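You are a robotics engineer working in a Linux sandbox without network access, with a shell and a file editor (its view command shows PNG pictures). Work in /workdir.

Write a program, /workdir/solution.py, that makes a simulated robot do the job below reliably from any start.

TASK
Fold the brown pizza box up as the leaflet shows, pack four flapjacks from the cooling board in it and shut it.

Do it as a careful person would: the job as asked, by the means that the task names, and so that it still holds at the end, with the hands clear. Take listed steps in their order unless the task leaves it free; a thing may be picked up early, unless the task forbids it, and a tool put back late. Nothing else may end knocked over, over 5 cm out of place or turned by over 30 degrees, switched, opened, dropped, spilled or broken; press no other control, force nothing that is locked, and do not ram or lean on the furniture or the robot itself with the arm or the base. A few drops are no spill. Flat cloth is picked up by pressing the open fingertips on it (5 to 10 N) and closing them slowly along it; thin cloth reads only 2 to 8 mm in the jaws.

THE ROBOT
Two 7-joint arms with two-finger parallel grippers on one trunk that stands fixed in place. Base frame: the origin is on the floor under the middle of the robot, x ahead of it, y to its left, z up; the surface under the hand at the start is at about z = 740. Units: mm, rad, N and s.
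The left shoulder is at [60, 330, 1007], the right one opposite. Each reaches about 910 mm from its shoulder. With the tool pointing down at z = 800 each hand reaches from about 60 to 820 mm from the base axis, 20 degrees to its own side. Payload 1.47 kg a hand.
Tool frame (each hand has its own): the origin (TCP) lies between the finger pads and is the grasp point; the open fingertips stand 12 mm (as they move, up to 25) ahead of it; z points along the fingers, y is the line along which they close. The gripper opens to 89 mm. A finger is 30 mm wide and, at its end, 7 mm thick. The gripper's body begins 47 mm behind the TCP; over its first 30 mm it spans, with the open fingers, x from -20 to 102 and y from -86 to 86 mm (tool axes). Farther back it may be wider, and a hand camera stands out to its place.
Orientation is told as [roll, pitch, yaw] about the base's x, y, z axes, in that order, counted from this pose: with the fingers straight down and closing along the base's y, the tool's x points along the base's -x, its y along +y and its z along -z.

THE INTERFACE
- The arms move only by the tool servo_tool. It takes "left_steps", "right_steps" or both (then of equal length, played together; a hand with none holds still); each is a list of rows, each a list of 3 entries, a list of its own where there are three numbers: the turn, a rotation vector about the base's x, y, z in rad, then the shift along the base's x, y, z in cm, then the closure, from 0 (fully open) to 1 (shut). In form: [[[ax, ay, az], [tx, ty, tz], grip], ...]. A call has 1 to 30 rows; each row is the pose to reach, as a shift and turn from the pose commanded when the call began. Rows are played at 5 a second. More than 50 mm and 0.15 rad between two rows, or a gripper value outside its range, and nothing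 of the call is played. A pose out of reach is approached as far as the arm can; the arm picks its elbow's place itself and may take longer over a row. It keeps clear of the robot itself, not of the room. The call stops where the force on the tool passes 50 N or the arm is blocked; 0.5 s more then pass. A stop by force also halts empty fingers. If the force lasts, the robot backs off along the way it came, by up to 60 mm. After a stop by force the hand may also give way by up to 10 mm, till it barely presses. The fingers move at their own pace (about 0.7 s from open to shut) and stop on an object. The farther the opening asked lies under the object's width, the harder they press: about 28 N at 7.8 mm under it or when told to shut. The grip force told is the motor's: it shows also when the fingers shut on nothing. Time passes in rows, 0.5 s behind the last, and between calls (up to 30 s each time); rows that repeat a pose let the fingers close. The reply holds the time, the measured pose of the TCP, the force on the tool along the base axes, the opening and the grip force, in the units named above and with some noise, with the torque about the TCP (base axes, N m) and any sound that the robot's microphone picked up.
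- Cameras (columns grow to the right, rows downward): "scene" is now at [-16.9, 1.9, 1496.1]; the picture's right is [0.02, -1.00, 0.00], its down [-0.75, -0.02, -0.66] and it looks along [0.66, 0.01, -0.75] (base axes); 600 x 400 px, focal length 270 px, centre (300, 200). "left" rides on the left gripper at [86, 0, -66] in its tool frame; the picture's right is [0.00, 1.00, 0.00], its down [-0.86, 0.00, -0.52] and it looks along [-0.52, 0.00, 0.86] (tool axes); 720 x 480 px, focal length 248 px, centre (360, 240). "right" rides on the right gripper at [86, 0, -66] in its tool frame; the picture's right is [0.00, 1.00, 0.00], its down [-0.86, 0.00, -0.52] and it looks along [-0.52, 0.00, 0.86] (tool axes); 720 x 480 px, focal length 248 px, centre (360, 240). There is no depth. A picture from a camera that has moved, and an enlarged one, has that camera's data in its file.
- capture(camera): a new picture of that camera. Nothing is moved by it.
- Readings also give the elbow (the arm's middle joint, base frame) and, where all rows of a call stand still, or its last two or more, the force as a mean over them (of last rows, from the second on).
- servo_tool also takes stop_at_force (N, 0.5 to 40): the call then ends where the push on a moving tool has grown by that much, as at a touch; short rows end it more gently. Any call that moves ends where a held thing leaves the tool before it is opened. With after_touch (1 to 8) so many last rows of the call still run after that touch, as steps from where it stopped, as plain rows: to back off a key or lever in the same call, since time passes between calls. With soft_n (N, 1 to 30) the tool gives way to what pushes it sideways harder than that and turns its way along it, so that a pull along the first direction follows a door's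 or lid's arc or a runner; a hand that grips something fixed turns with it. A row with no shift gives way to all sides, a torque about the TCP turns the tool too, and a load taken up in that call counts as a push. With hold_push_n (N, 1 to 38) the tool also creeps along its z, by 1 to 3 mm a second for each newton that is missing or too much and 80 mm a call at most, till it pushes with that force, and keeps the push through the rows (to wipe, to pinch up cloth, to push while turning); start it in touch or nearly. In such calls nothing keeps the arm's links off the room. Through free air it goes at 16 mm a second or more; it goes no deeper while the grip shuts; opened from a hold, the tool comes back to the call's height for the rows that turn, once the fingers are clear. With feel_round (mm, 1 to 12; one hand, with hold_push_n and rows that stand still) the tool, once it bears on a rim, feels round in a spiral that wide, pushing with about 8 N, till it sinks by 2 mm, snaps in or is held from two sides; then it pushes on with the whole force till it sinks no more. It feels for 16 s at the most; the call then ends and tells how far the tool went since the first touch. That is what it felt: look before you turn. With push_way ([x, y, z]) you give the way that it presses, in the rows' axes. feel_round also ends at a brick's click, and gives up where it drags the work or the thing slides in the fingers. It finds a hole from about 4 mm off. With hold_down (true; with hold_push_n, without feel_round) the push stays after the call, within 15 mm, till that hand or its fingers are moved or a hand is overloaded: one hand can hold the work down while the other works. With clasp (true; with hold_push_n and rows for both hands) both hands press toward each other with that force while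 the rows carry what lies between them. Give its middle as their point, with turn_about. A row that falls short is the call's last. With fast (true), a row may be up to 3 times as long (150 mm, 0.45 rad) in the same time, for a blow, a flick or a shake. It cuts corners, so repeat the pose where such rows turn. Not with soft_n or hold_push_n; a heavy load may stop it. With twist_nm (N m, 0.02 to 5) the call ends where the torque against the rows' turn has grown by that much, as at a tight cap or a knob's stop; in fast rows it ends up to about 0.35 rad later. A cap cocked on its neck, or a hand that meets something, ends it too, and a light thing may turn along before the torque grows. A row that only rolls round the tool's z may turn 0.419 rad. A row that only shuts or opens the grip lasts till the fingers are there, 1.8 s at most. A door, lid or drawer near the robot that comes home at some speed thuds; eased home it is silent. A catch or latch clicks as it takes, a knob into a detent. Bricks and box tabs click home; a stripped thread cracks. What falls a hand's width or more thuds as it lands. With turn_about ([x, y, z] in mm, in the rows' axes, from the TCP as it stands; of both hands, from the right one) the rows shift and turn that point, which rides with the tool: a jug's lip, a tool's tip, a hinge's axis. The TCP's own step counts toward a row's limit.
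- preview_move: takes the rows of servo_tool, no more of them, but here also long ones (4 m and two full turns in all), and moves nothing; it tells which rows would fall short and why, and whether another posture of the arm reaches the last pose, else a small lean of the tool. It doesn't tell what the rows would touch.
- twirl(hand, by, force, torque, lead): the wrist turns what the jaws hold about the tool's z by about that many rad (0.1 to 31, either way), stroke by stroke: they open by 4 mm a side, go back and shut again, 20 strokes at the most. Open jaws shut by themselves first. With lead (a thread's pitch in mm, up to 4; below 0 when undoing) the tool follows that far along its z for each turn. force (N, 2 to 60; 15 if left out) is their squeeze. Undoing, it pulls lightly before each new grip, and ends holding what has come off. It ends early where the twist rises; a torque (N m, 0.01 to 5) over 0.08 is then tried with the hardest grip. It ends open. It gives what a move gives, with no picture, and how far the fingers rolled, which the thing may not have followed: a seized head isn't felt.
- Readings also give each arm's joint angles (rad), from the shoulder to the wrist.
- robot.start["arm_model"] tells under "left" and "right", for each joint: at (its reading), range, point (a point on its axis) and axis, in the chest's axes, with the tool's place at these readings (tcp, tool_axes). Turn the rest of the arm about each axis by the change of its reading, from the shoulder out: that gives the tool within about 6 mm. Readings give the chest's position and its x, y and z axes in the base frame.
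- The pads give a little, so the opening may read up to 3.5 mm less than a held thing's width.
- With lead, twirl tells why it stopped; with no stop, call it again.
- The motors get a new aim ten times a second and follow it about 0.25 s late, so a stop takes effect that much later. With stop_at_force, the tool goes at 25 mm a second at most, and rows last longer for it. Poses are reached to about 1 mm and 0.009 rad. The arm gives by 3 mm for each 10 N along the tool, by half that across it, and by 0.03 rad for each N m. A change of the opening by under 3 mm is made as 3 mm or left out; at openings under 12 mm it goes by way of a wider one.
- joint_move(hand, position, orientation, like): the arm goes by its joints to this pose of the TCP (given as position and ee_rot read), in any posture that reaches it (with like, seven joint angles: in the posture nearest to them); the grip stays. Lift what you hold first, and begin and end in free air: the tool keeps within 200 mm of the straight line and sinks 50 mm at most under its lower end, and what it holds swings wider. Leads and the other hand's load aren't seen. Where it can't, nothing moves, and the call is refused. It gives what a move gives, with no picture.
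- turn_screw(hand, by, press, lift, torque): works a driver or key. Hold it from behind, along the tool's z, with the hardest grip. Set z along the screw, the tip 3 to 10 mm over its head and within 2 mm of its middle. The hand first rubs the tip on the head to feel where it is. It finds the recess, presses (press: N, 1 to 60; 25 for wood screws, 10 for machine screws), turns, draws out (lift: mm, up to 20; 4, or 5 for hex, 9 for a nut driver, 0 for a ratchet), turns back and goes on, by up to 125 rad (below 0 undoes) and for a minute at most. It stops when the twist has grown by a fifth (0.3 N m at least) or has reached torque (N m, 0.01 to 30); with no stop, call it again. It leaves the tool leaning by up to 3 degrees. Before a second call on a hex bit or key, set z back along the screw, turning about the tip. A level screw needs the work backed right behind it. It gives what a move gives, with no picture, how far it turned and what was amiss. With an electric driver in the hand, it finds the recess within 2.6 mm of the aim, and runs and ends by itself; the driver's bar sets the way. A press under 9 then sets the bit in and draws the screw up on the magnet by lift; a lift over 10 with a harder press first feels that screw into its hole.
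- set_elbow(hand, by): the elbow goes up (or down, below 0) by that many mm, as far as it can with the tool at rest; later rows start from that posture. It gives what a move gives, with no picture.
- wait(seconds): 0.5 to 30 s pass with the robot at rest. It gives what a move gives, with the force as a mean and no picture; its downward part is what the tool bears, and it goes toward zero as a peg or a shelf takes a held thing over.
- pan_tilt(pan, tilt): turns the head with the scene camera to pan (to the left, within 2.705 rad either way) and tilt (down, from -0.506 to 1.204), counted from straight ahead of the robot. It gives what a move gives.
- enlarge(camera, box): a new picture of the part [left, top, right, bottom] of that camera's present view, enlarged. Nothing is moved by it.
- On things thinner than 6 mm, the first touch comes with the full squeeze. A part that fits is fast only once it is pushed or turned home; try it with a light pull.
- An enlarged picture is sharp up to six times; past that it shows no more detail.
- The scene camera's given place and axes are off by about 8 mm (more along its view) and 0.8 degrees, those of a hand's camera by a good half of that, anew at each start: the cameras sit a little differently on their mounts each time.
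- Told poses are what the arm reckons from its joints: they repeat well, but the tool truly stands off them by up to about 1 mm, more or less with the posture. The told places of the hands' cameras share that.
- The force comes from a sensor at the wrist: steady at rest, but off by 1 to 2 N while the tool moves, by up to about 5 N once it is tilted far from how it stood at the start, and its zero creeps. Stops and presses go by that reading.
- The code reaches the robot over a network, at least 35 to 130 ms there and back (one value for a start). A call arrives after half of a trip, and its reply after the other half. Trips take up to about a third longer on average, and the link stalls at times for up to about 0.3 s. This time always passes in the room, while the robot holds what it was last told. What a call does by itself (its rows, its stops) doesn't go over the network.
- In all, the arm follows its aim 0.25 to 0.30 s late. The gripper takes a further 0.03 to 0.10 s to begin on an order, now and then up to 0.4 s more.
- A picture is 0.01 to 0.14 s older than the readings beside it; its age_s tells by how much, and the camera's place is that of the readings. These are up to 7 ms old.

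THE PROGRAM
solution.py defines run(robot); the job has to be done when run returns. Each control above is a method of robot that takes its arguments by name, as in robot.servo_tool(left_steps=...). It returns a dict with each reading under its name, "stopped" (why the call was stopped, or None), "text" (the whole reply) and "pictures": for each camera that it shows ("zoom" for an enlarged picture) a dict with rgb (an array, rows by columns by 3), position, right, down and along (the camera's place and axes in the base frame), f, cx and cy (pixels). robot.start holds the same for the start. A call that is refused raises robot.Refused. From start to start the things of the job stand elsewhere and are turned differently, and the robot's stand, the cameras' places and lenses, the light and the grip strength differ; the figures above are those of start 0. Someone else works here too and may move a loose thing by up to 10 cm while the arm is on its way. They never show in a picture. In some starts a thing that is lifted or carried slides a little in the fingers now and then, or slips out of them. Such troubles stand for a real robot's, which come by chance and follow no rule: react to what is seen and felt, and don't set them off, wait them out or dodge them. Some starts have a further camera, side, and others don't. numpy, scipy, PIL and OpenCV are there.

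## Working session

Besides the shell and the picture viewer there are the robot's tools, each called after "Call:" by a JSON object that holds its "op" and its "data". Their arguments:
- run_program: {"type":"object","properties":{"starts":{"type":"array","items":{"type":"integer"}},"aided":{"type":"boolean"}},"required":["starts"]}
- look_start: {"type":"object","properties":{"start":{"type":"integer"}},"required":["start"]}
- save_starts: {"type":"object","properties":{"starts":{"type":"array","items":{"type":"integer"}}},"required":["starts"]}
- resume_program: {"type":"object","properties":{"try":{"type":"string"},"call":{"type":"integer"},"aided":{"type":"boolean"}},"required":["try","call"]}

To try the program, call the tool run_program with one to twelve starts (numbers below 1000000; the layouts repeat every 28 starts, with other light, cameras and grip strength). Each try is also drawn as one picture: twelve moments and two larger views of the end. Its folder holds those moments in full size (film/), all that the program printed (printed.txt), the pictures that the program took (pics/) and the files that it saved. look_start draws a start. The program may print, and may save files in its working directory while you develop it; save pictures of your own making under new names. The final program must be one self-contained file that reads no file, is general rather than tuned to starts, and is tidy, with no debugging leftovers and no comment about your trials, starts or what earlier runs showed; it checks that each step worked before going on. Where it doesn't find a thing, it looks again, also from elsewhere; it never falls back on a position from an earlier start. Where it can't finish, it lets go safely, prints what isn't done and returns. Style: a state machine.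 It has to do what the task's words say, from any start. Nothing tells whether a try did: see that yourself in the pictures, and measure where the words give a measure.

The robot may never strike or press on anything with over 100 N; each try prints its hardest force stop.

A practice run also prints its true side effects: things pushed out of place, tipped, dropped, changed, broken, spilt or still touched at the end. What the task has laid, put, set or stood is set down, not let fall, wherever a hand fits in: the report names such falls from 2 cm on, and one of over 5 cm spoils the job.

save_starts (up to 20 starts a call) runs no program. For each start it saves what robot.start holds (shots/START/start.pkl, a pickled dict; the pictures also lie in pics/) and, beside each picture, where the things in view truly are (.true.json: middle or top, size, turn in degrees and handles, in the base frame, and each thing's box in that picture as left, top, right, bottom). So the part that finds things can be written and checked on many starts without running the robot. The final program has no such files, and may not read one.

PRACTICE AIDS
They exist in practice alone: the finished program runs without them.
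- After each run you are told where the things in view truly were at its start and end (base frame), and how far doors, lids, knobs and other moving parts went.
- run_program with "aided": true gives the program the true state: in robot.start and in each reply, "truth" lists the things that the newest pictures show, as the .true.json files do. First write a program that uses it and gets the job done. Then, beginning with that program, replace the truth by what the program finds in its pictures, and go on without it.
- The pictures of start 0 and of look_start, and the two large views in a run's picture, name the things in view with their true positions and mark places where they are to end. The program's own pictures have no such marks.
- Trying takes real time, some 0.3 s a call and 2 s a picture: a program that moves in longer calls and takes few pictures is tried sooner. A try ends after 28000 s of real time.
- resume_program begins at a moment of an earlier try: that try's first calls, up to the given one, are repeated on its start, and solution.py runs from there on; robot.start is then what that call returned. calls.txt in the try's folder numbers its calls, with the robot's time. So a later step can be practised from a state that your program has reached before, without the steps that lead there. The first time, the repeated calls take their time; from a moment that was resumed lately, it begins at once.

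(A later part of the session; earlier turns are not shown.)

```bash
cd /workdir && cat src/e_job.py
```

```text
# ---------------------------------------------------------------- the job

State = Enum('State', 'SURVEY ALIGN SIDES EARS FRONT RAISE_LID LID_FLAPS PACK SHUT RECOVER DONE')

WORK = {
    State.SURVEY: 'finding the flat box',
    State.SIDES: 'folding the sides up',
    State.EARS: 'folding the ears in',
    State.FRONT: 'rolling the front wall over',
    State.RAISE_LID: 'raising the back wall and lid',
    State.LID_FLAPS: "folding the lid's wings and flap",
    State.PACK: 'packing the four flapjacks',
    State.SHUT: 'shutting the box',
}
TRIES = 5
FLAPJACKS = 4
ONE_FLAPJACK = 500      # places that it covers on the tray's floor
FOLDS = {
    State.SIDES: ('far side', 'near side'),
    State.EARS: EARS,
    State.FRONT: ('front wall', 'wall top', 'inner wall'),
    State.RAISE_LID: ('back wall', 'lid'),
    State.LID_FLAPS: ('back wall', 'far wing', 'near wing', 'flap'),
    State.PACK: ('back wall', 'lid'),
    State.SHUT: ('back wall', 'lid'),
}


class Job:
    def __init__(self, robot):
        self.robot = robot
        self.arms = Arms(robot)
        self.left, self.right = self.arms.hands
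        self.head = Camera(0.8, 8)
        self.box = self.place = Box()
        self.room = None
        self.folded, self.loose, self.packed = set(), [], 0
        self.pending = State.SURVEY

    def run(self):
        steps = {State.SURVEY: self.survey, State.ALIGN: self.align, State.SIDES: self.fold_sides,
                 State.EARS: self.fold_ears, State.FRONT: self.fold_front, State.RAISE_LID: self.raise_lid,
                 State.LID_FLAPS: self.fold_lid_flaps, State.PACK: self.pack, State.SHUT: self.shut,
                 State.RECOVER: self.recover}
        state, failures = State.SURVEY, Counter()
        while state is not State.DONE:
            if state in WORK:
                self.pending = state
            try:
                state = steps[state]()
            except (Trouble, self.robot.Refused) as trouble:
                print(f'While {WORK[self.pending]}: {trouble}.')
                failures[self.pending] += 1
                if failures[self.pending] > TRIES + FLAPJACKS * (self.pending is State.PACK):
                    return self.give_up()
                state = State.RECOVER
        print('The box is folded, packed and shut.')

    def give_up(self):
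        self.clear_hands()
        print('Not done:', '; '.join(text for state, text in WORK.items() if state.value >= self.pending.value))

    def clear_hands(self):
        for action in Hand.let_go, Hand.park:
            for hand in self.right, self.left:
                try:
                    action(hand)
                except (Trouble, self.robot.Refused) as trouble:
                    print(f'While drawing the {hand.name} hand back: {trouble}.')

    def recover(self):
        """Let go, and take the work up again from how things are now."""
        self.clear_hands()
        if self.pending is State.SURVEY:
            return State.SURVEY
        self.review()
        return self.pending if self.is_shut() else State.ALIGN

    # ---- looking

    def view(self, camera, picture):
        return View(camera, picture, self.room.edge if self.room else 0)

    def see(self, hand):
        return self.view(hand.camera, self.robot.capture(camera=hand.name)['pictures'][hand.name])

    def overview(self):
        return self.view(self.head, self.robot.capture(camera='scene')['pictures']['scene'])

    def close_up(self, overview, points):
        """The part of the head camera's view that holds these points, enlarged."""
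        pixels = overview.project(points)
        corners = np.clip([pixels.min(0) - 12, pixels.max(0) + 12], 0, overview.shape[::-1])
        reply = self.robot.enlarge(camera='scene', box=corners.ravel().tolist())
        return self.view(self.head, reply['pictures']['zoom'])

    def over(self, hand, point, facing, height):
        """A pose from which the hand's camera has this point in its clear view."""
        tip = vec(*point[:2], TABLE + height) + way(facing) * (0.38 * height - 60)
        tip[0] = min(tip[0], self.room.edge + 220, 600)
        tip[1] = hand.side * max(hand.side * tip[1], -200)
        return hand.pointing(tip, facing, width=OPEN)

    def locate(self, *hands):
        """Find the box anew with the cameras of these hands, from where they are."""
        views = [self.see(hand) for hand in hands]
        box, outlines = fit(views, self.box, [name for name in ('back wall', 'lid') if 2 < self.box[name] < 80])
        if not agree(outlines):
            raise Trouble('the box is not where it was')
        self.box = box
        return views

    def review(self):
        """With all three cameras, find the box afresh and see how the folds of the present step stand."""
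        folds = [name for name in FOLDS[self.pending] if name not in self.folded]
        overview = self.overview()
        box = find_again(overview, self.box, folds)
        views = [self.close_up(overview, box.corners())]
        for hand in self.right, self.left:
            hand.go(self.over(hand, box.world((0, 40, 0)), 90 * hand.side, 230))
            views.append(self.see(hand))
            hand.go(hand.parked)
        for _ in range(2):
            box = fit_folds(views, fit(views, box)[0], folds)
        box, outlines = fit(views, box)
        if not agree(outlines):
            raise Trouble('the box is not found')
        self.box, self.room = box, Room(overview, box)

    def assume(self, angle, *names):
        self.box = self.box.changed(**dict.fromkeys(names, angle))

    def hover(self, hand, spot, facing, height=130):
        hand.go(*hand.via(hand.at(self.box, (*spot, height), facing, width=OPEN), 75), slack=30)

    def check(self, hand, least, *names):
        """Make sure with this hand's camera that the named folds stand at this angle or more."""
        seen = fit_folds([self.see(hand)], self.box, names)
        for name in names:
            if seen[name] < least:
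                self.box = seen
                raise Trouble(f'the {name} stands at only {seen[name]:.0f} degrees')
        self.folded.update(names)

    def is_shut(self):
        return self.box['back wall'] > 80 and self.box['back wall'] + self.box['lid'] > 172

    def in_place(self, along_x, along_y, turn):
        return (abs(self.box['x'] - self.place['x']) < along_x and abs(self.box['y'] - self.place['y']) < along_y
                and abs(wrap(self.box['yaw'] - WORK_YAW)) < turn)

    def survey(self):
        """Find the blank and the free table round it, and learn from the blank how the cameras sit."""
        for hand in self.arms.hands:
            hand.take_posture()
        self.arms.read(self.robot.pan_tilt(pan=0.0, tilt=0.85))
        overview = self.overview()
        self.box, _ = fit([overview], search(overview, self.box, range(0, 360, 4))[0])
        self.room = Room(overview, self.box)
        views = [overview, self.close_up(overview, self.box.corners())]
        middle = self.box.world((0, 60, 0))
        for hand in self.right, self.left:
            for facing, aside, height in (90, 150, 190), (90, -50, 110), (0, -20, 260), (0, 90, 120):
                hand.go(self.over(hand, middle + vec(0, aside * hand.side, 0), facing * hand.side, height))
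                views.append(self.see(hand))
            hand.go(hand.parked)
        cameras = [self.head, self.left.camera, self.right.camera]
        self.box, outlines = fit(views, self.box, cameras=cameras, reaches=(40, 25, 12, 6, 3))
        if not all(agree([outline]) for outline in outlines[1:]):
            raise Trouble('the views of the blank do not agree')
        for camera in cameras:
            camera.settle_colours(views, self.box)
        self.room = Room(overview, self.box)
        self.pending = State.SIDES
        return State.ALIGN

    # ---- moving the box to its place

    def align(self):
        """Slide the flat blank, or drag the finished tray, to where both arms can work on it."""
        tray = self.pending.value > State.FRONT.value
        for strokes in range(20):
            route = plan_route(self.room, self.box, -60 if tray else -90)
            self.place = route[-1]
            if self.in_place(9, 15, 4) or self.folded and not strokes and self.in_place(14, 22, 6):
                return self.pending
            (self.drag if tray else self.slide)([self.box] + route)
        raise Trouble('the box does not come to its place')

    def on_front_wall(self, place, height=30, width=0.0, tilt=0):
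        """The left hand astride the front wall, with the tray tipped forward by this angle."""
        point = vec(0, -78, 0) + about((1, 0, 0), tilt) @ vec(0, 5, height)
        return self.left.at(place, point, FAR, FRONT, tilt, width)

    def pinch_front(self):
        """Take the tray by its front wall with the left hand, while the right one looks on."""
        left = self.left
        self.hover(self.right, (0, 200), BACK, 200)
        left.go(*left.via(self.on_front_wall(self.box, 120, OPEN), 85))
        self.locate(*self.arms.hands)
        left.go(self.on_front_wall(self.box, 70, 36), self.on_front_wall(self.box, 30, 36), step=25)
        left.go(self.on_front_wall(self.box), dwell=4)
        if not 6 < left.pose.width < 13:
            raise Trouble('the left fingers miss the front wall')

    def release_front(self):
        self.left.go(self.left.aim.opened(30), dwell=2)
        self.left.lift_off(60)

    def drag(self, route):
        self.pinch_front()
        self.right.park()
        self.left.go(*[self.on_front_wall(place) for place in route[2:]], step=20, turn=5, dwell=2)
        self.box = route[-1]
        self.release_front()
        self.hover(self.right, (0, 200), BACK, 200)
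        self.locate(self.right)

    def slide(self, route):
        """Slide the blank under both hands along as much of the route as one stroke allows."""
        while not (spots := press_spots(self.arms, self.room, route)):
            route = route[:-1]
            if len(route) < 2:
                raise Trouble('there is no place on the blank for both hands')

        def pressing(hand, place, height):
            facing = 90 * hand.side + place['yaw'] - (route[0]['yaw'] + route[-1]['yaw']) / 2
            spot = place.world(spots[self.arms.hands.index(hand)] + UP * (CARD + 15 * sin(10) + height))
            return hand.pointing(spot - 15 * way(facing), facing, 10 * way(facing))

        hands = self.arms.hands
        self.arms.go({hand: hand.via(pressing(hand, self.box, 70), 90) for hand in hands})
        self.locate(*hands)
        if np.linalg.norm(self.box.world((0, 60, 0)) - route[0].world((0, 60, 0))) > 15:
            return
        self.arms.go({hand: [pressing(hand, self.box, 6)] for hand in hands})
        heights = {}
        for hand in hands:
            if not hand.go(pressing(hand, self.box, -6), step=2, stop_at_force=3):
                raise Trouble('a hand misses the blank')
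            heights[hand] = hand.pose.tip()[2] - pressing(hand, self.box, 0).tip()[2] - 5
        self.arms.go({hand: [pressing(hand, self.box, heights[hand])] for hand in hands}, dwell=1)
        for leg in np.array_split(route[1:], math.ceil(len(route) / 5)):
            for hand in hands:
                heights[hand] -= np.clip((19 - hand.force[2]) / 3.3, -2, 2)
            self.arms.go({hand: [pressing(hand, step, heights[hand]) for step in leg] for hand in hands}, step=20)
            self.box = fit([self.see(hand) for hand in hands], leg[-1])[0]
            if np.linalg.norm(self.box.corners() - leg[-1].corners(), axis=1).max() > 22:
                break
        self.arms.go({hand: [pressing(hand, leg[-1], 8), pressing(hand, leg[-1], 90)] for hand in hands})
        self.locate(*hands)

    # ---- folding the tray

    def hold_down(self, hand, spot, width, force, pull=0, lean=20):
        """Press a flat panel onto the table, the hand leaning away from the other one."""
        if hand.holding:
            return
        facing = FRONT if hand is self.left else BACK

        def pose():
            return hand.at(self.box, (*spot, CARD + 3 + 15 * sin(lean)), facing, facing, lean, width)

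        hand.go(*hand.via(hand.above(pose(), 75), 85))
        self.locate(*self.arms.hands)
        if not self.in_place(20, 40, 8):
            raise Trouble('the box has left its place')
        hand.go(hand.above(pose(), 50), pose(), step=25)
        hand.hold(force, pull)

    def fold_up(self, name, offset, facing, peak, seconds, width=OPEN):
        """Fold a panel up with the right hand, so far over that it springs back to where it should be."""
        hand, crease = self.right, Crease(self.right, self.box, name, offset, facing)
        length, radius = crease.length, crease.length - 10
        crease.prise()
        hand.go(crease.pose(length + 2, 22), crease.pose(length + 5, 15), crease.pose(length + 5, 2), step=10)
        hand.go(crease.pose(length - 6, 2, 8), dwell=1)
        hand.go(*[crease.arc(angle, length - 8, 15) for angle in np.linspace(15, 56, 6)], step=14)
        hand.go(crease.pose(13, radius - 4, 10, (OPEN + width) / 2),
                *[crease.on_face(angle, radius, width) for angle in np.linspace(90, peak, 6)], step=8, dwell=2)
        for _ in range(2):
            short = crease.on_face(peak, radius, width).tcp - hand.pose.tcp
            hand.go(hand.aim.shifted(short), dwell=2)
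        hand.go(hand.aim, dwell=5 * seconds)
        hand.go(*[crease.on_face(a, r, width) for a, r in ((peak - 18, radius), (100, radius + 4), (75, radius + 6))],
                crease.pose(25, 75, width=width), step=15)

    def fold_sides(self):
        for which, sign in SIDES.items():
            name = f'{which} side'
            if name in self.folded:
                continue
            if self.left.holding:
                self.left.lift_off()
            self.hover(self.right, (0, 70), BACK)
            self.hold_down(self.left, (-15 * sign, -50), 50, 37, 4 * sign * self.box.axes[:, 0])
            self.locate(self.right)
            self.fold_up(name, (0, 35), BACK, 152, 6)
            self.assume(87, name)
            self.assume(-15, f'{which} front ear', f'{which} back ear')
            self.hover(self.right, (75 * sign, 70), BACK)
            self.check(self.right, 70, name)
        return State.EARS

    def fold_ear(self, hand, sign, end, peak):
        """Sweep a closed finger round the ear's crease."""
        def pose(angle, z=9):
            along, face = vec(-sin(angle), cos(angle)), vec(cos(angle), sin(angle))
            x, y = vec(82, 73) + 40 * along + face * (13.5 * abs(face[0]) + 15 * abs(face[1]) + 1.5)
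            return hand.at(self.box, (sign * x, end * y, z), BACK * end)

        hand.go(*hand.via(pose(-55), 75))
        hand.go(*[pose(angle) for angle in np.linspace(-30, peak, 12)], step=16, dwell=22)
        hand.go(*[pose(angle) for angle in (peak - 20, peak - 40, 100, 80, 60)], pose(60, 85), step=25)

    def fold_ears(self):
< truncated lines 317-385 >
...     raise Trouble('the inner wall does not roll over')

    def latch(self):
        """Press the wall top down while the pinch lets the tabs find their slots."""
        left, right = self.left, self.right
        right.lift_off(70)
        way_in = (70, 20, 100), (70, -73, 85), (66, -73, 63)
        right.go(*[right.at(self.box, point, BACK, NEAR, 40) for point in way_in])
        home = self.arms.clicks + 2
        for force in 10, 22, 32:
            right.press(force)
        for width in (14, 18, 0) * 3:
            if self.arms.clicks < home:
                left.go(left.aim.opened(width), dwell=3)
        left.go(left.aim.opened(30), dwell=2)
        right.lift_off(50)
        right.go(right.at(self.box, (70, 60, 120), BACK, NEAR, 20, OPEN))
        left.lift_off(70)
        self.hover(left, (0, -220), FAR)

    def fold_front(self):
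        left = self.left
        self.hover(left, (0, -140), FAR)
        self.hold_down(self.right, (0, 16), 50, 30, lean=30)
        self.locate(left)
        if self.box['front wall'] < 15:
            self.raise_front()
        self.roll_front()
        self.latch()
        self.assume(90, *FOLDS[State.FRONT], 'far side', 'near side', 'far front ear', 'near front ear')
        self.hover(self.right, (0, 20), BACK)
        self.locate(self.right)
        self.check(self.right, 78, 'front wall')
        self.pending = State.RAISE_LID
        return State.ALIGN

    # ---- folding the lid

    def behind(self, point, lean=55):
        """The right hand, shut and leaning back, with its fingertips at this (y, z)."""
        return self.right.at(self.box, (0, *point), FAR, BACK, lean)

    def tuck_back_ears(self):
        """See to it that no ear stands out over the back wall, where it would keep the wall down."""
        for peak in 156, 162, 166:
            self.hover(self.right, (0, 90), BACK)
            view, = self.locate(self.right)
            out = [sign for which, sign in SIDES.items() if ear_angle(view, self.box, f'{which} back ear') < 88]
            if not out:
                return self.hover(self.right, (0, 200), BACK, 200)
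            for sign in out:
                self.fold_ear(self.right, sign, 1, peak)
        raise Trouble('a back ear stands out over the back wall')

    def swing_lid(self, bend):
        """Hold the tray, get a finger under the lid, stand the back wall up and bend the lid forward by this angle."""
        left, right = self.left, self.right
        right.park()
        self.pinch_front()
        end = 143 if self.box['flap'] > 30 else 183
        slope = self.box['back wall']
        if slope < 15:
            self.tuck_back_ears()
        reach = lid_point(slope, 0, end)[0]
        self.arms.go({left: [self.on_front_wall(self.box, tilt=12 if slope < 10 else 0)],
                      right: [self.behind((reach + 70, 150), 30), self.behind((reach + 45, 40))]}, turn=6)
        height = max(14, lid_point(slope - 10, 0, end)[1] - 10)
        right.go(self.behind((reach + 35, height)), self.behind((reach - 24, height)), step=20)

        def pushing(back, lid=0):
            return self.behind(lid_point(back, lid, np.interp(back, [20, 80], [end - 23, 122]), 8))

        start = max(20, slope)
        self.arms.go({left: [self.on_front_wall(self.box)], right: [pushing(start)]}, step=10, turn=3)
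        right.go(*[pushing(back) for back in np.linspace(start, 90, 5)], pushing(90, bend / 2), pushing(90, bend),
                 step=22, dwell=10)
        right.go(pushing(90, 5), pushing(65, 5), pushing(40), self.behind(lid_point(33, 0, end + 60), 45), step=30)
        right.go(right.at(self.box, (0, 280, 260), BACK, width=OPEN))
        self.assume(40, 'back wall')
        self.assume(bend / 3, 'lid')
        self.box = fit_folds([self.see(right)], self.box, ['back wall', 'lid'])
        if self.box['back wall'] < 25:
            raise Trouble('the back wall does not stay up')
        self.assume(40, 'back wall')

    def raise_lid(self):
        """Crease the back wall up, then lay the lid back on the table, where its wings and flap can be folded."""
        right = self.right
        self.swing_lid(6)

        def pressing(back, radius):
            return self.behind(lid_point(back, 0, radius, -6), 30)

        right.go(*[pressing(*at) for at in ((65, 230), (60, 165), (45, 165), (30, 165), (15, 150), (1, 135))],
                 step=30, dwell=25)
        right.go(pressing(20, 150), pressing(40, 165), step=30)
        self.release_front()
        self.assume(8, 'back wall')
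        self.assume(0, 'lid')
        return State.LID_FLAPS

    def hold_lid(self, spot, width, pull, lean=20):
        if self.left.holding:
            self.left.lift_off(60)
            self.assume(6, 'back wall')
        self.hover(self.right, (0, 260), BACK, 150)
        self.hold_down(self.left, spot, width, 37, self.box.axes @ pull, lean)
        self.assume(0, 'back wall', 'lid')
        self.locate(self.right)

    def fold_lid_flaps(self):
        for which, sign in SIDES.items():
            name = f'{which} wing'
            if name not in self.folded:
                self.hold_lid((-15 * sign, 152), 50, vec(4 * sign, 0, 0))
                self.fold_up(name, (0, 222), BACK, 165, 6)
                self.assume(96, name)
                self.hover(self.right, (70 * sign, 260), BACK)
                self.check(self.right, 80, name)
        if 'flap' not in self.folded:
            self.hold_lid((20, 170), 0, vec(0, 4, 0), 25)
            self.fold_up('flap', (-25, 0), FAR, 120, 5, 45)
            self.assume(68, 'flap')
            self.hover(self.right, (0, 290), FAR)
            self.check(self.right, 50, 'flap')
        if self.left.holding:
            self.left.lift_off(90)
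            self.assume(6, 'back wall')
        self.prop_lid()
        return State.PACK

    def prop_lid(self):
        """Leave the lid half raised and creased, ready to be shut."""
        if self.box['back wall'] < 25:
            self.swing_lid(27)
            self.release_front()

    # ---- packing

    def on_box(self, jack):
        x, y, _ = self.box.local(jack.world((0, 0, 0)))
        return abs(x) < 90 and -85 < y < 320

    def look_into_tray(self):
        """Find the box anew, and return the places in it that flapjacks cover."""
        self.hover(self.left, (0, -10), FRONT)
        view, = self.locate(self.left)
        return covered_floor(view, self.box)

    def outside(self, view, height=BOARD_HEIGHT):
        return [jack for jack in find_flapjacks(view, height) if jack['x'] > self.room.edge and not self.on_box(jack)]

    def find_loose(self):
        """Look for the flapjacks outside the box: with the head, then from two places with the left hand."""
        left, found = self.left, []
        left.park()
        middle = vec(self.room.edge + 250, self.box['y'] + 280, TABLE)
        for facing in None, 90, -90:
            if facing is None:
                view = self.close_up(self.overview(), middle + vec((-250, 280, 0), (280, -400, 0), (-250, -400, 0)))
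            else:
                left.go(self.over(left, middle, facing, 260))
                view = self.see(left)
            found += [jack for jack in self.outside(view) if all(jack.distance(other) > 35 for other in found)]
            if len(found) + self.packed >= FLAPJACKS:
                break
        if not found:
            raise Trouble('no more flapjacks are found')
        return found

    def follow(self, jack):
        """Update what is known of the loose flapjacks from the left hand's view; returns the one nearest to this."""
        seen = self.outside(self.see(self.left), jack['z'])
        unseen = [known for known in self.loose if all(known.distance(other) > 30 for other in [jack, *seen])]
        self.loose = seen + unseen
        return min(seen, key=jack.distance, default=None)

    def approach(self, grasp):
        """Bring the open fingers over the flapjack; returns where it is then seen, or None if it lies otherwise."""
        left, jack, crowding = self.left, grasp.jack, grasp.crowding(self.loose)
        left.go(*left.via(left.within_reach(grasp.over(jack, 85)), 100))
        for height, period, shift, turn in (85, 180, 14, 20), (34, 90, 5, 8):
            left.go(left.within_reach(grasp.over(jack, height)), step=20)
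            seen = self.follow(jack)
            if not seen or seen.distance(jack) > shift or abs(wrap(seen['yaw'] - jack['yaw'], period)) > turn:
                return None
            if grasp.crowding(self.loose) > crowding + 0.6:
                return None
            jack = seen.changed(yaw=jack['yaw'] + wrap(seen['yaw'] - jack['yaw'], period))
        return jack

    def take(self, grasp, jack):
        """Feel for what the flapjack lies on, grip it gently just over that and lift it; returns whether it comes."""
        left = self.left
        left.go(grasp.over(jack, 24), grasp.over(jack, -jack['z'] - 4), step=2.5, stop_at_force=3)
        ground = left.pose.tip()[2] - grasp.over(jack, 0).tip()[2] + jack['z']
        self.loose = [other for other in self.loose if other.distance(jack) > 30]
        if abs(ground - jack['z']) < 5:
            left.go(left.aim._replace(tcp=left.pose.tcp + 3 * UP))
            left.grip_gently(grasp.span)
        if not left.loaded:
            left.go(left.aim.opened(grasp.span + 16), dwell=2)
            self.loose.append(jack.changed(z=0.0 if ground < 5 else BOARD_HEIGHT))
        left.go(left.within_reach(left.aim.shifted(UP * 28)), step=10)
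        return left.loaded

    def pick(self):
        """Take up the loose flapjack that is best to take next, and return the grasp."""
        failed = []
        for _ in range(12):
            self.loose = self.loose or self.find_loose()
            grasp = min((Grasp(self.left, jack, quarter) for jack in self.loose for quarter in range(4)),
                        key=lambda option: option.cost(self.loose, failed))
            if grasp.lean == math.inf:
                raise Trouble('no flapjack is within reach')
            if jack := self.approach(grasp):
                if self.take(grasp, jack):
                    return grasp
                failed.append(grasp)
        raise Trouble('the fingers do not get hold of a flapjack')

    def put(self, grasp, spot):
        """Carry the flapjack low over the table to the front of the tray, then over its wall, and set it down.

        Returns how high over the tray's floor it came to rest.
        """
        left, (x, y) = self.left, spot

        def pose(x, y, height):
            return left.at(self.box, (x, y, height + 1 + 15 * sin(grasp.lean)), FRONT, BACK, grasp.lean, left.aim.width)

        gate = pose(x, -135, 38)
        corner = gate.shifted(vec(0, max(0, left.aim.tcp[1] - gate.tcp[1]), 0))
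        corner = corner.shifted(vec(np.clip(left.aim.tcp[0] - gate.tcp[0], 0, 80), 0, 0))
        left.go(corner, gate, step=35)
        seen, outlines = fit([self.close_up(self.overview(), self.box.corners())], self.box)
        if not agree(outlines) or np.linalg.norm(seen.world((0, 0, 0)) - self.box.world((0, 0, 0))) > 10:
            raise Trouble('the box is not where it was')
        if left.grip < 0.5:
            raise Trouble('the flapjack has slipped out')
        left.go(pose(x, -115, 64), step=35)
        for share in 1, 0.6, 0.2:
            left.go(pose(share * x, share * y, 64), step=35)
            if not left.go(pose(share * x, share * y, 14), step=5, stop_at_force=3):
                left.go(pose(share * x, share * y, CARD - 4), step=1.5, stop_at_force=3)
            height = left.pose.tip()[2] - pose(x, y, CARD).tip()[2]
            if height < 30:
                left.loaded = False
                left.go(left.aim.opened(grasp.span + 6), dwell=2)
                left.draw_back(60)
                return height
        raise Trouble('the flapjack does not go into the tray')

    def pack(self):
        self.right.park()
        covered, self.loose = self.look_into_tray(), []
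        self.packed = max(self.packed, round(len(covered) / ONE_FLAPJACK))
        while self.packed < FLAPJACKS:
            grasp = self.pick()
            stacked = self.put(grasp, free_spot(covered, grasp.span)) > 12
            before, covered = covered, self.look_into_tray()
            if len(covered) - len(before) < ONE_FLAPJACK / 4 and not stacked:
                raise Trouble('the flapjack does not show in the tray')
            self.packed += 1
        return State.SHUT

    # ---- shutting

    def straddling(self, point, lean):
        """The right hand, open, with its outer pad at this (y, z) behind the back wall."""
        return self.right.at(self.box, (0, *point), FAR, BACK, lean, OPEN, BACK)

    def closing(self, lid):
        """The right hand backing the back wall with one finger while the other holds the lid at this angle."""
        pad = vec(79.5, 38)
        clear = (pad - lid_point(90, 0, 0)) @ vec(cos(lid), sin(lid)) - CARD / 2
        return self.straddling(pad, math.degrees(math.acos(clear / OPEN)) - lid)

    def guiding(self, point):
        """The left hand, shut and leaning forward, with the back of its fingertips at this (y, z)."""
        return self.left.at(self.box, (0, point[0] - 7 * cos(55), point[1] - 7 * sin(55)), FAR, FRONT, 55)

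    def close_lid(self):
        """Bring the lid down with the right hand while the left stops the tray and guides the flap in."""
        left, right = self.left, self.right
        self.prop_lid()
        self.hover(left, (0, -60), FRONT, 150)
        self.locate(left)
        stop = [self.guiding((-90, 42)), self.guiding((-79, 42))]
        left.go(self.guiding((-110, 90)), *stop, step=25)
        right.go(*right.via(self.straddling((290, 60), 55), 150), self.straddling((230, 45), 65))
        right.go(self.straddling((79.5, 38), 65), self.closing(68), step=15, turn=4, dwell=1)
        left.go(self.guiding((-105, 50)), self.guiding(flap_point(68, 65, 33, 14)), step=15)
        left.go(*[self.guiding(flap_point(68, flap, 33)) for flap in (70, 80, 90, 100, 108)], step=6, dwell=1)
        for lid, flap, radius in (73, 103, 26), (79, 99, 15):
            self.arms.go({left: [self.guiding(flap_point(lid, flap, radius))], right: [self.closing(lid)]},
                         step=5, turn=2.3, dwell=1)
        left.go(self.guiding((-95, 66)), *stop, step=15)
        right.go(self.closing(93), turn=2, dwell=20)
        right.go(*[right.aim.shifted(self.box.axes @ by) for by in ((0, 10, 10), (0, 30, 100))], step=10)
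        left.go(self.guiding((-115, 60)), self.guiding((-130, 130)), step=25)
        self.assume(90, 'back wall', 'lid', 'flap')

    def shut(self):
        if not self.is_shut():
            self.close_lid()
            for hand in self.arms.hands:
                hand.park()
            self.review()
        if not self.is_shut():
            raise Trouble('the lid springs open again')
        return State.DONE


def run(robot):
    Job(robot).run()
```

```bash
cd /workdir && cat dev/r4.py; echo ------; cat dev/harness.py; echo -----; cat b.sh; echo ----; cat runs/074_start116/printed.txt | head -20; echo; grep -n "tuck_back\|Trouble\|not where" runs/074_start116/trace.txt | head -30
```

```text
def run(robot):
    spy = Spy(robot); job = spy.job = Job(spy)
    watch(job, spy, 'locate', 'review')
    def ff(views, box, names, *a, _f=fit_folds, **k):
        r = _f(views, box, names, *a, **k)
        if traceback.extract_stack()[-2].name not in ('review', 'find_again', '<listcomp>'): print(f'#{spy.n}', traceback.extract_stack()[-2].name, *['%s %.0f/%s' % (n, r[n], spy.fresh.get(n, {}).get('now')) for n in names])
        return r
    globals()['fit_folds'] = ff
    for name in ('survey', 'align', 'fold_sides', 'fold_ears', 'fold_front', 'raise_lid', 'fold_lid_flaps', 'pack', 'shut', 'recover'):
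        def staged(_f=getattr(job, name), _n=name):
            job.state = _n; spy.wait(seconds=0.5); tag = _n
            while tag in SNAPS: tag += ':'
            if job.room: snapshot(job, spy, tag)
            print('==', tag, spy.n, 't=%.0f' % spy.t)
            if _n == 'recover':
                job.troubles = getattr(job, 'troubles', 0) + 1
                if job.troubles > MAX_TROUBLES: raise SystemExit
            return _f()
        setattr(job, name, staged)
    if FORCE:
        def checked(*a, _f=job.check):
            _f(*a); job.troubles = -1; job.clear_hands(); job.state = 'recover'; print('  forced review'); job.review()
        job.check = checked
    def looked(_f=job.look_into_tray):
        r = _f(); print('  cover %.2f' % (len(r) / ONE_FLAPJACK), 'true', [(job.box.local(t['centre']).round(), round(wrap(t['yaw'] - job.box['yaw'], 180)), t['tilt']) for t in spy.jacks if abs(job.box.local(t['centre'])).max() < 90]); return r
    job.look_into_tray = looked
    def outside(view, *a, _f=job.outside):
        r = _f(view, *a); T = [Flapjack(x=t['centre'][0], y=t['centre'][1], yaw=t['yaw']) for t in spy.jacks]
        errs = [(lambda t: '(%.0f %.0f %.0f)' % (j['x'] - t['x'], j['y'] - t['y'], wrap(j['yaw'] - t['yaw'], 180)))(min(T, key=j.distance)) for j in r] if T else len(r)
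        print(f'  #{spy.n} jacks', *errs if T else [errs], 'of', len(T)); return r
    job.outside = outside
    def fit2(views, box, *a, _f=fit, **k):
        r = _f(views, box, *a, **k)
        if traceback.extract_stack()[-2].name in ('slide', 'put'): spy.vs(r[0], '  leg to %.0f %s/%s' % (box['yaw'] % 360, sum(o.matched for o in r[1]), sum(o.seen for o in r[1])))
        return r
    globals()['fit'] = fit2
    try:
        if SNAP:
            restore(job, spy, SNAP[1]); first = getattr(job, SNAP[0]); job.survey = first
            pending = job.pending
            def start(): job.pending = pending; return first()
            job.survey = start
        job.run()
    except (Exception, SystemExit):
        print(traceback.format_exc()[-600:])
    job.overview(); spy.vs(job.box, 'end')
    print({k: v['now'] for k, v in spy.parts.items() if 'now' in v})
FORCE = False; MAX_TROUBLES = 3
------

# ================= dev harness
import builtins, pickle, json, base64, traceback, time, zlib
np.set_printoptions(precision=1, suppress=True, linewidth=200)
_LOG = open('log.txt', 'w'); _TR = open('trace.txt', 'w')
def print(*a): builtins.print(*a, file=_LOG, flush=True); builtins.print(*a, file=_TR, flush=True)
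def short(n): return n.replace('brown pizza box', '').strip().replace('right', 'near').replace('left', 'far').replace('lid wing', 'wing').replace('lid flap', 'flap') or 'box'
class Spy:
    def __init__(s, robot, n=0):
        s.r = robot; s.start = robot.start; s.n = n; s.Refused = robot.Refused; s.t = robot.start.get('time_s', 0); s.parts = {}; s.jacks = []; s.fresh = {}; s.meta = []
    def __getattr__(s, name):
        f = getattr(s.r, name)
        def call(**kw):
            r = f(**kw); s.n += 1; s.t = r.get('time_s', s.t)
            j = s.__dict__.get('job')
            where = [x.name for x in traceback.extract_stack()[:-1] if x.name not in ('go', 'play', 'call', 'run', 'logged', '<listcomp>', '<module>', '_run_code', '_run_module_code', 'run_path', '_run_module_as_main')][-3:]
            if r.get('truth') is not None and r.get('pictures'):
                s.fresh = {short(t['name']): t for t in r['truth'] if t['name'] != 'flapjack'}; s.parts.update(s.fresh)
                s.jacks = [t for t in r['truth'] if t['name'] == 'flapjack']
            if r.get('pictures') and name in ('capture', 'enlarge'):
                s.meta.append(dict(n=s.n, cam=kw['camera'], kind=list(r['pictures'])[0], truth=r.get('truth'), box=dict(j.box.values), state=str(getattr(j, 'state', '')), where=where,
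                                   mounts={k: c.mount.tolist() for k, c in (('scene', j.head), ('left', j.left.camera), ('right', j.right.camera))}))
                json.dump(s.meta, open('meta.json', 'w'), default=float)
            elif 'left_position' in r:
                out = [f'  {s.n} t={s.t:.0f}', '/'.join(where)]
                for h in ('left', 'right'):
                    p = Pose.from_reading(*[r[f'{h}_{k}'] for k in ('position', 'ee_rot', 'width')])
                    out += [h[0].upper() + ('*' if f'{h}_steps' in kw else ' '), j.box.local(p.tip()), 'w%.1f g%.0f' % (p.width, r[h + '_grip_force']), 'F', vec(*r[h + '_force']) @ j.box.axes]
                    if f'{h}_steps' in kw:
                        J = s.start.get('arm_model', {}).get(h, {}).get('range')
                        if J is not None: out += ['lim%s%d:%.2f' % (h[0], k + 1, min(a - q[0], q[1] - a)) for k, (q, a) in enumerate(zip(J, r[h + '_joint angles'])) if min(a - q[0], q[1] - a) < 0.12]
                builtins.print(*out, file=_TR, flush=True)
            x = ' | '.join(l for l in r['text'].split('\n') if l.startswith(('heard', 'stopped')) or 'out of reach' in l or 'click' in l or 'thud' in l)
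            if x and 'changed by' not in x: print('   !', s.n, '/'.join(where), x[:230])
            return r
        return call
    def vs(s, box, tag=''):
        t = s.fresh.get('box'); out = [f'#{s.n} t={s.t:.0f}', tag, '(%.0f %.0f %.1f)' % (box['x'], box['y'], box['yaw'] % 360)]
        if t: out.append('err (%.1f %.1f %.1f) tilt %s' % (box['x'] - t['centre'][0], box['y'] - t['centre'][1], wrap(box['yaw'] - t['yaw']), t['tilt']))
        out += ['%s %.0f/%.0f' % (''.join(w[0] for w in k.split()[:-1]) + k.split()[-1], box[k], v['now']) for k, v in s.fresh.items() if 'now' in v and (abs(v['now'] - box[k]) > 2.5)]
        print(*out)
SNAPS = {}
def snapshot(job, spy, tag):
    d = dict(n=spy.n, box=job.box.values, cams=[dict(c.__dict__) for c in (job.head, job.left.camera, job.right.camera)],
             room=job.room and dict(edge=job.room.edge, distance=np.round(job.room.distance).astype(np.int16)), aims=[tuple(h.aim) for h in job.arms.hands], place=job.place.values, pending=job.pending.name, holding=[h.holding for h in job.arms.hands],
             extra={k: v for k, v in job.__dict__.items() if isinstance(v, (int, float, str, Counter, set))})
    SNAPS[tag] = (spy.n, base64.b64encode(zlib.compress(pickle.dumps(d))).decode())
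    json.dump(SNAPS, open('snaps.json', 'w'))
def restore(job, spy, blob):
    d = pickle.loads(zlib.decompress(base64.b64decode(blob)))
    spy.n = d['n']; job.box = Box(**d['box']); job.__dict__.update(d['extra'])
    for c, v in zip((job.head, job.left.camera, job.right.camera), d['cams']): c.__dict__.update(v)
    job.room = Room.__new__(Room); job.room.edge = d['room']['edge']; job.room.distance = d['room']['distance'].astype(np.float32)
    for h, a, k in zip(job.arms.hands, d['aims'], d['holding']): h.aim = Pose(*a); h.holding = k
    job.place = Box(**d['place']); job.pending = State[d['pending']]; job.troubles = 0
def watch(job, spy, *names):
    for name in names:
        def logged(*a, _f=getattr(job, name), _n=name, **k):
            try: return _f(*a, **k)
            finally: spy.vs(job.box, traceback.extract_stack()[-2].name + ':' + _n)
        setattr(job, name, logged)
def resumed(robot, n=None, **box):
    spy = Spy(robot); job = spy.job = Job(spy); restore(job, spy, SNAP[1])
    if n:
        spy.n = n
        for h in job.arms.hands: h.aim = h.pose
    job.box = job.box.changed(**box)
    return spy, job
def angles(spy, cam, tag, *names):
    spy.capture(camera=cam); t = spy.fresh.get('box', {})
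    print('     ', tag, {n: v['now'] for n, v in spy.fresh.items() if 'now' in v and (not names or n in names)}, t.get('centre'), t.get('yaw'), t.get('tilt'))
SNAP = None
-----
#!/bin/bash
python3 - "$@" <<'P'
import sys,glob
s='\n\n\n'.join(open(f).read().strip('\n') for f in sorted(glob.glob('/workdir/src/[a-z]_*.py')))+'\n'
if len(sys.argv)>1: s+=open('/workdir/dev/harness.py').read()+''.join(open(f).read() for f in sys.argv[1:])
compile(s,'solution.py','exec'); open('/workdir/solution.py','w').write(s)
P
----

191:  210 t=338 swing_lid/tuck_back_ears/hover L  [ -0.2 -72.9  29.6] w9.5 g21 F [ 0.4 -0.2  0.6] R* [  0.3  90.1 130. ] w88.8 g0 F [ 0.3  0.  -0.6]
192:#211 t=338 tuck_back_ears:locate (523 -61 179.7) err (0.9 0.7 -0.3) tilt 0 wtop 90/81 iwall 90/99
193:While raising the back wall and lid: the box is not where it was.
218:  237 t=384 swing_lid/tuck_back_ears/hover L  [  0.3 -73.6  29.9] w9.5 g21 F [ 0.3 -0.2  0.6] R* [  0.5  90.  129.8] w88.8 g0 F [ 0.1  0.1 -0.7]
219:#238 t=384 tuck_back_ears:locate (522 -64 179.3) err (0.9 -0.8 -0.7) tilt 0 wtop 90/80 iwall 90/100
220:  239 t=386 swing_lid/tuck_back_ears/hover L  [ -0.9 -73.6  30. ] w9.5 g21 F [ 0.4 -0.2  0.6] R* [  0.5 200.  199.9] w88.8 g0 F [ 0.1 -0.2 -0.9]
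318:  339 t=572 swing_lid/tuck_back_ears/hover L  [ -0.1 -73.8  29.8] w9.5 g21 F [-0.4 -0.8  0.9] R* [  0.5  89.7 129.8] w88.5 g0 F [ 0.7  0.2 -0.7]
319:#340 t=572 tuck_back_ears:locate (517 -52 179.6) err (0.8 -0.8 -0.4) tilt 0 wtop 90/79 iwall 90/101
320:While folding the lid's wings and flap: the box is not where it was.
357:  379 t=638 swing_lid/tuck_back_ears/hover L  [ -0.3 -73.4  29.3] w9.5 g21 F [ 0.1 -1.   1.3] R* [  0.   90.  129.7] w88.5 g0 F [ 1.   0.6 -0.8]
358:#380 t=638 tuck_back_ears:locate (556 -60 179.9) err (1.5 -0.6 -0.1) tilt 0 wtop 90/78 iwall 90/102
359:While folding the lid's wings and flap: the box is not where it was.
396:  419 t=702 swing_lid/tuck_back_ears/hover L  [  0.1 -73.8  29.6] w9.5 g21 F [-0.1 -1.   0.8] R* [  0.5  89.9 129.8] w88.5 g0 F [ 0.3  0.4 -1.5]
397:#420 t=702 tuck_back_ears:locate (507 -60 179.9) err (0.5 -1.5 -0.1) tilt 0 wtop 90/77 iwall 90/104
398:  421 t=704 swing_lid/tuck_back_ears/hover L  [  0.3 -73.9  29.6] w9.5 g21 F [ 0.  -0.8  0.9] R* [  0.4 200.4 200.4] w88.5 g0 F [ 1.   0.1 -1.2]
```

```bash
cd /workdir && sed -n 315,388p src/e_job.py; cat lg.sh; cat sm.sh
```

```text
    def fold_ears(self):
        for end, sign, peak, hand, holder, spot in (('back', 1, 166, self.right, self.left, (-15, -50)),
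                                                    ('front', -1, 152, self.left, self.right, (0, 16))):
            names = {name: SIDES[name.split()[0]] for name in EARS if end in name and name not in self.folded}
            if not names:
                continue
            if hand.holding:
                hand.lift_off(60)
            self.hover(hand, (0, 110 * sign), BACK * sign)
            self.hold_down(holder, spot, 50, 30, lean=25 - 5 * sign)
            self.locate(hand)
            for side in names.values():
                self.fold_ear(hand, side, sign, peak)
            self.assume(88 + 4 * sign, *names)
            self.assume(83, 'far side', 'near side')
            self.hover(hand, (0, 80 * sign), BACK * sign)
            self.check(hand, 55, *names)
        return State.FRONT

    def raise_front(self):
        """Lift the long front panel by its edge, lightly enough that only the crease at the base gives."""
        hand, crease = self.left, Crease(self.left, self.box, 'front wall', (0, 0), FAR)
        crease.length = length = 101
        u = crease.lean_on_edge(5, 0)

        def arc(angle, lean=3, deeper=0):
            radius = u - deeper - min(1.5, angle / 12)
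            return crease.pose(radius * cos(angle) + 1.5 * sin(angle), 1 + u * sin(angle), lean)

        hand.go(*[arc(angle) for angle in (4, 8, 12, 15, 15, 11, 7, 4)], arc(3, deeper=-2), arc(2, deeper=-4),
                crease.pose(length + 3, 4), crease.pose(length + 3, 1), crease.pose(u, 1), step=8)
        hand.go(*[arc(a, 3 + min(a, 27), a / 6) for a in np.linspace(4, 70, 14)], step=14, dwell=6)
        hand.go(crease.pose(85, 75, 30), crease.pose(length + 12, 70, 30), step=20)
        self.box = fit_folds([self.see(hand)], self.box.changed(**{'front wall': 30}), ['front wall'])
        if self.box['front wall'] < 15:
            raise Trouble('the front wall stays flat')
        self.assume(30, 'front wall')

    def roll_front(self):
        """Stand the front wall up, back it with one finger and roll the inner wall over with the other."""
        hand = self.left

        def pose(point, lean, width=0.0):
            return hand.at(self.box, (0, *point), FAR, FRONT, lean, width, BACK)

        def raising(angle, radius):
            along, face = vec(-cos(angle), sin(angle)), vec(-sin(angle), -cos(angle))
            return pose(vec(-76.5, CARD / 2) + radius * along + 7 * face, 50)

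        def rolling(slope):
            along, face = vec(cos(slope), sin(slope)), vec(-sin(slope), cos(slope))
            hinge, radius = (-76.5, 30) if slope >= 0 else (-69.6, np.interp(slope, [-60, 0], [36, 23]))
            point = vec(hinge, 49.6) + radius * along + CARD / 2 * face
            span = point - vec(np.interp(slope, [-80, -50], [-79, -83]), np.interp(slope, [-70, 20], [16, 35]))
            lean = min(50, heading(span))
            return pose(point + face * max(0, 7 * sin(slope - lean)), lean, np.linalg.norm(span))

        if self.box['wall top'] < 25:
            hand.go(pose((-195, 60), 45), pose((-185, 24), 50), raising(20, 85))
            hand.go(*[raising(angle, np.interp(angle, [50, 80], [85, 78])) for angle in range(30, 91, 10)], step=14)
            hand.go(*[rolling(slope) for slope in (90, 75, 60, 45)], step=6, turn=4.5, dwell=1)
        else:
            hand.go(*hand.via(rolling(45).shifted(self.box.axes @ vec(0, -65, 0)), 110))
            hand.go(rolling(45), step=8)
        hand.go(*[rolling(slope) for slope in (30, 15, *range(0, -81, -10))], step=3, turn=3, dwell=1)
        for height in 16, 22, 25, 28:
            hand.go(pose((-73, height), 0), step=5, dwell=5)
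            if hand.pose.width < 11.5:
                return
        raise Trouble('the inner wall does not roll over')

    def latch(self):
        """Press the wall top down while the pinch lets the tabs find their slots."""
#!/bin/bash
# lg.sh RUN [n] [pattern to drop]
grep -v "^ *File\|^ *\^\|^ *~\|Traceback\|^ *return\|^ *if \|^ *state\|^ *job\|^$\|^SystemExit" /workdir/runs/$1/log.txt | grep -v "${3:-zzzz}" | sed 's/ tilt 0//; s/staged\///; s/; the commanded pose is now the measured one//' | cut -c1-${W:-150} | tail -${2:-30}
#!/bin/bash
# sm.sh RUN : troubles and outcome of every start
for r in /workdir/runs/$1_start*; do echo "-- $(basename $r) $(grep -h 'cover' $r/log.txt | tail -1 | sed -E 's/ true.*//') $(grep -hc 'folded, packed and shut' $r/log.txt)"; grep -h "^While\|^Not done\|Error\|   ! " $r/log.txt | grep -v "click\|held thing left" | sed 's/staged\///; s/, approached as far as the arm can//' | cut -c1-${W:-170}; done
```

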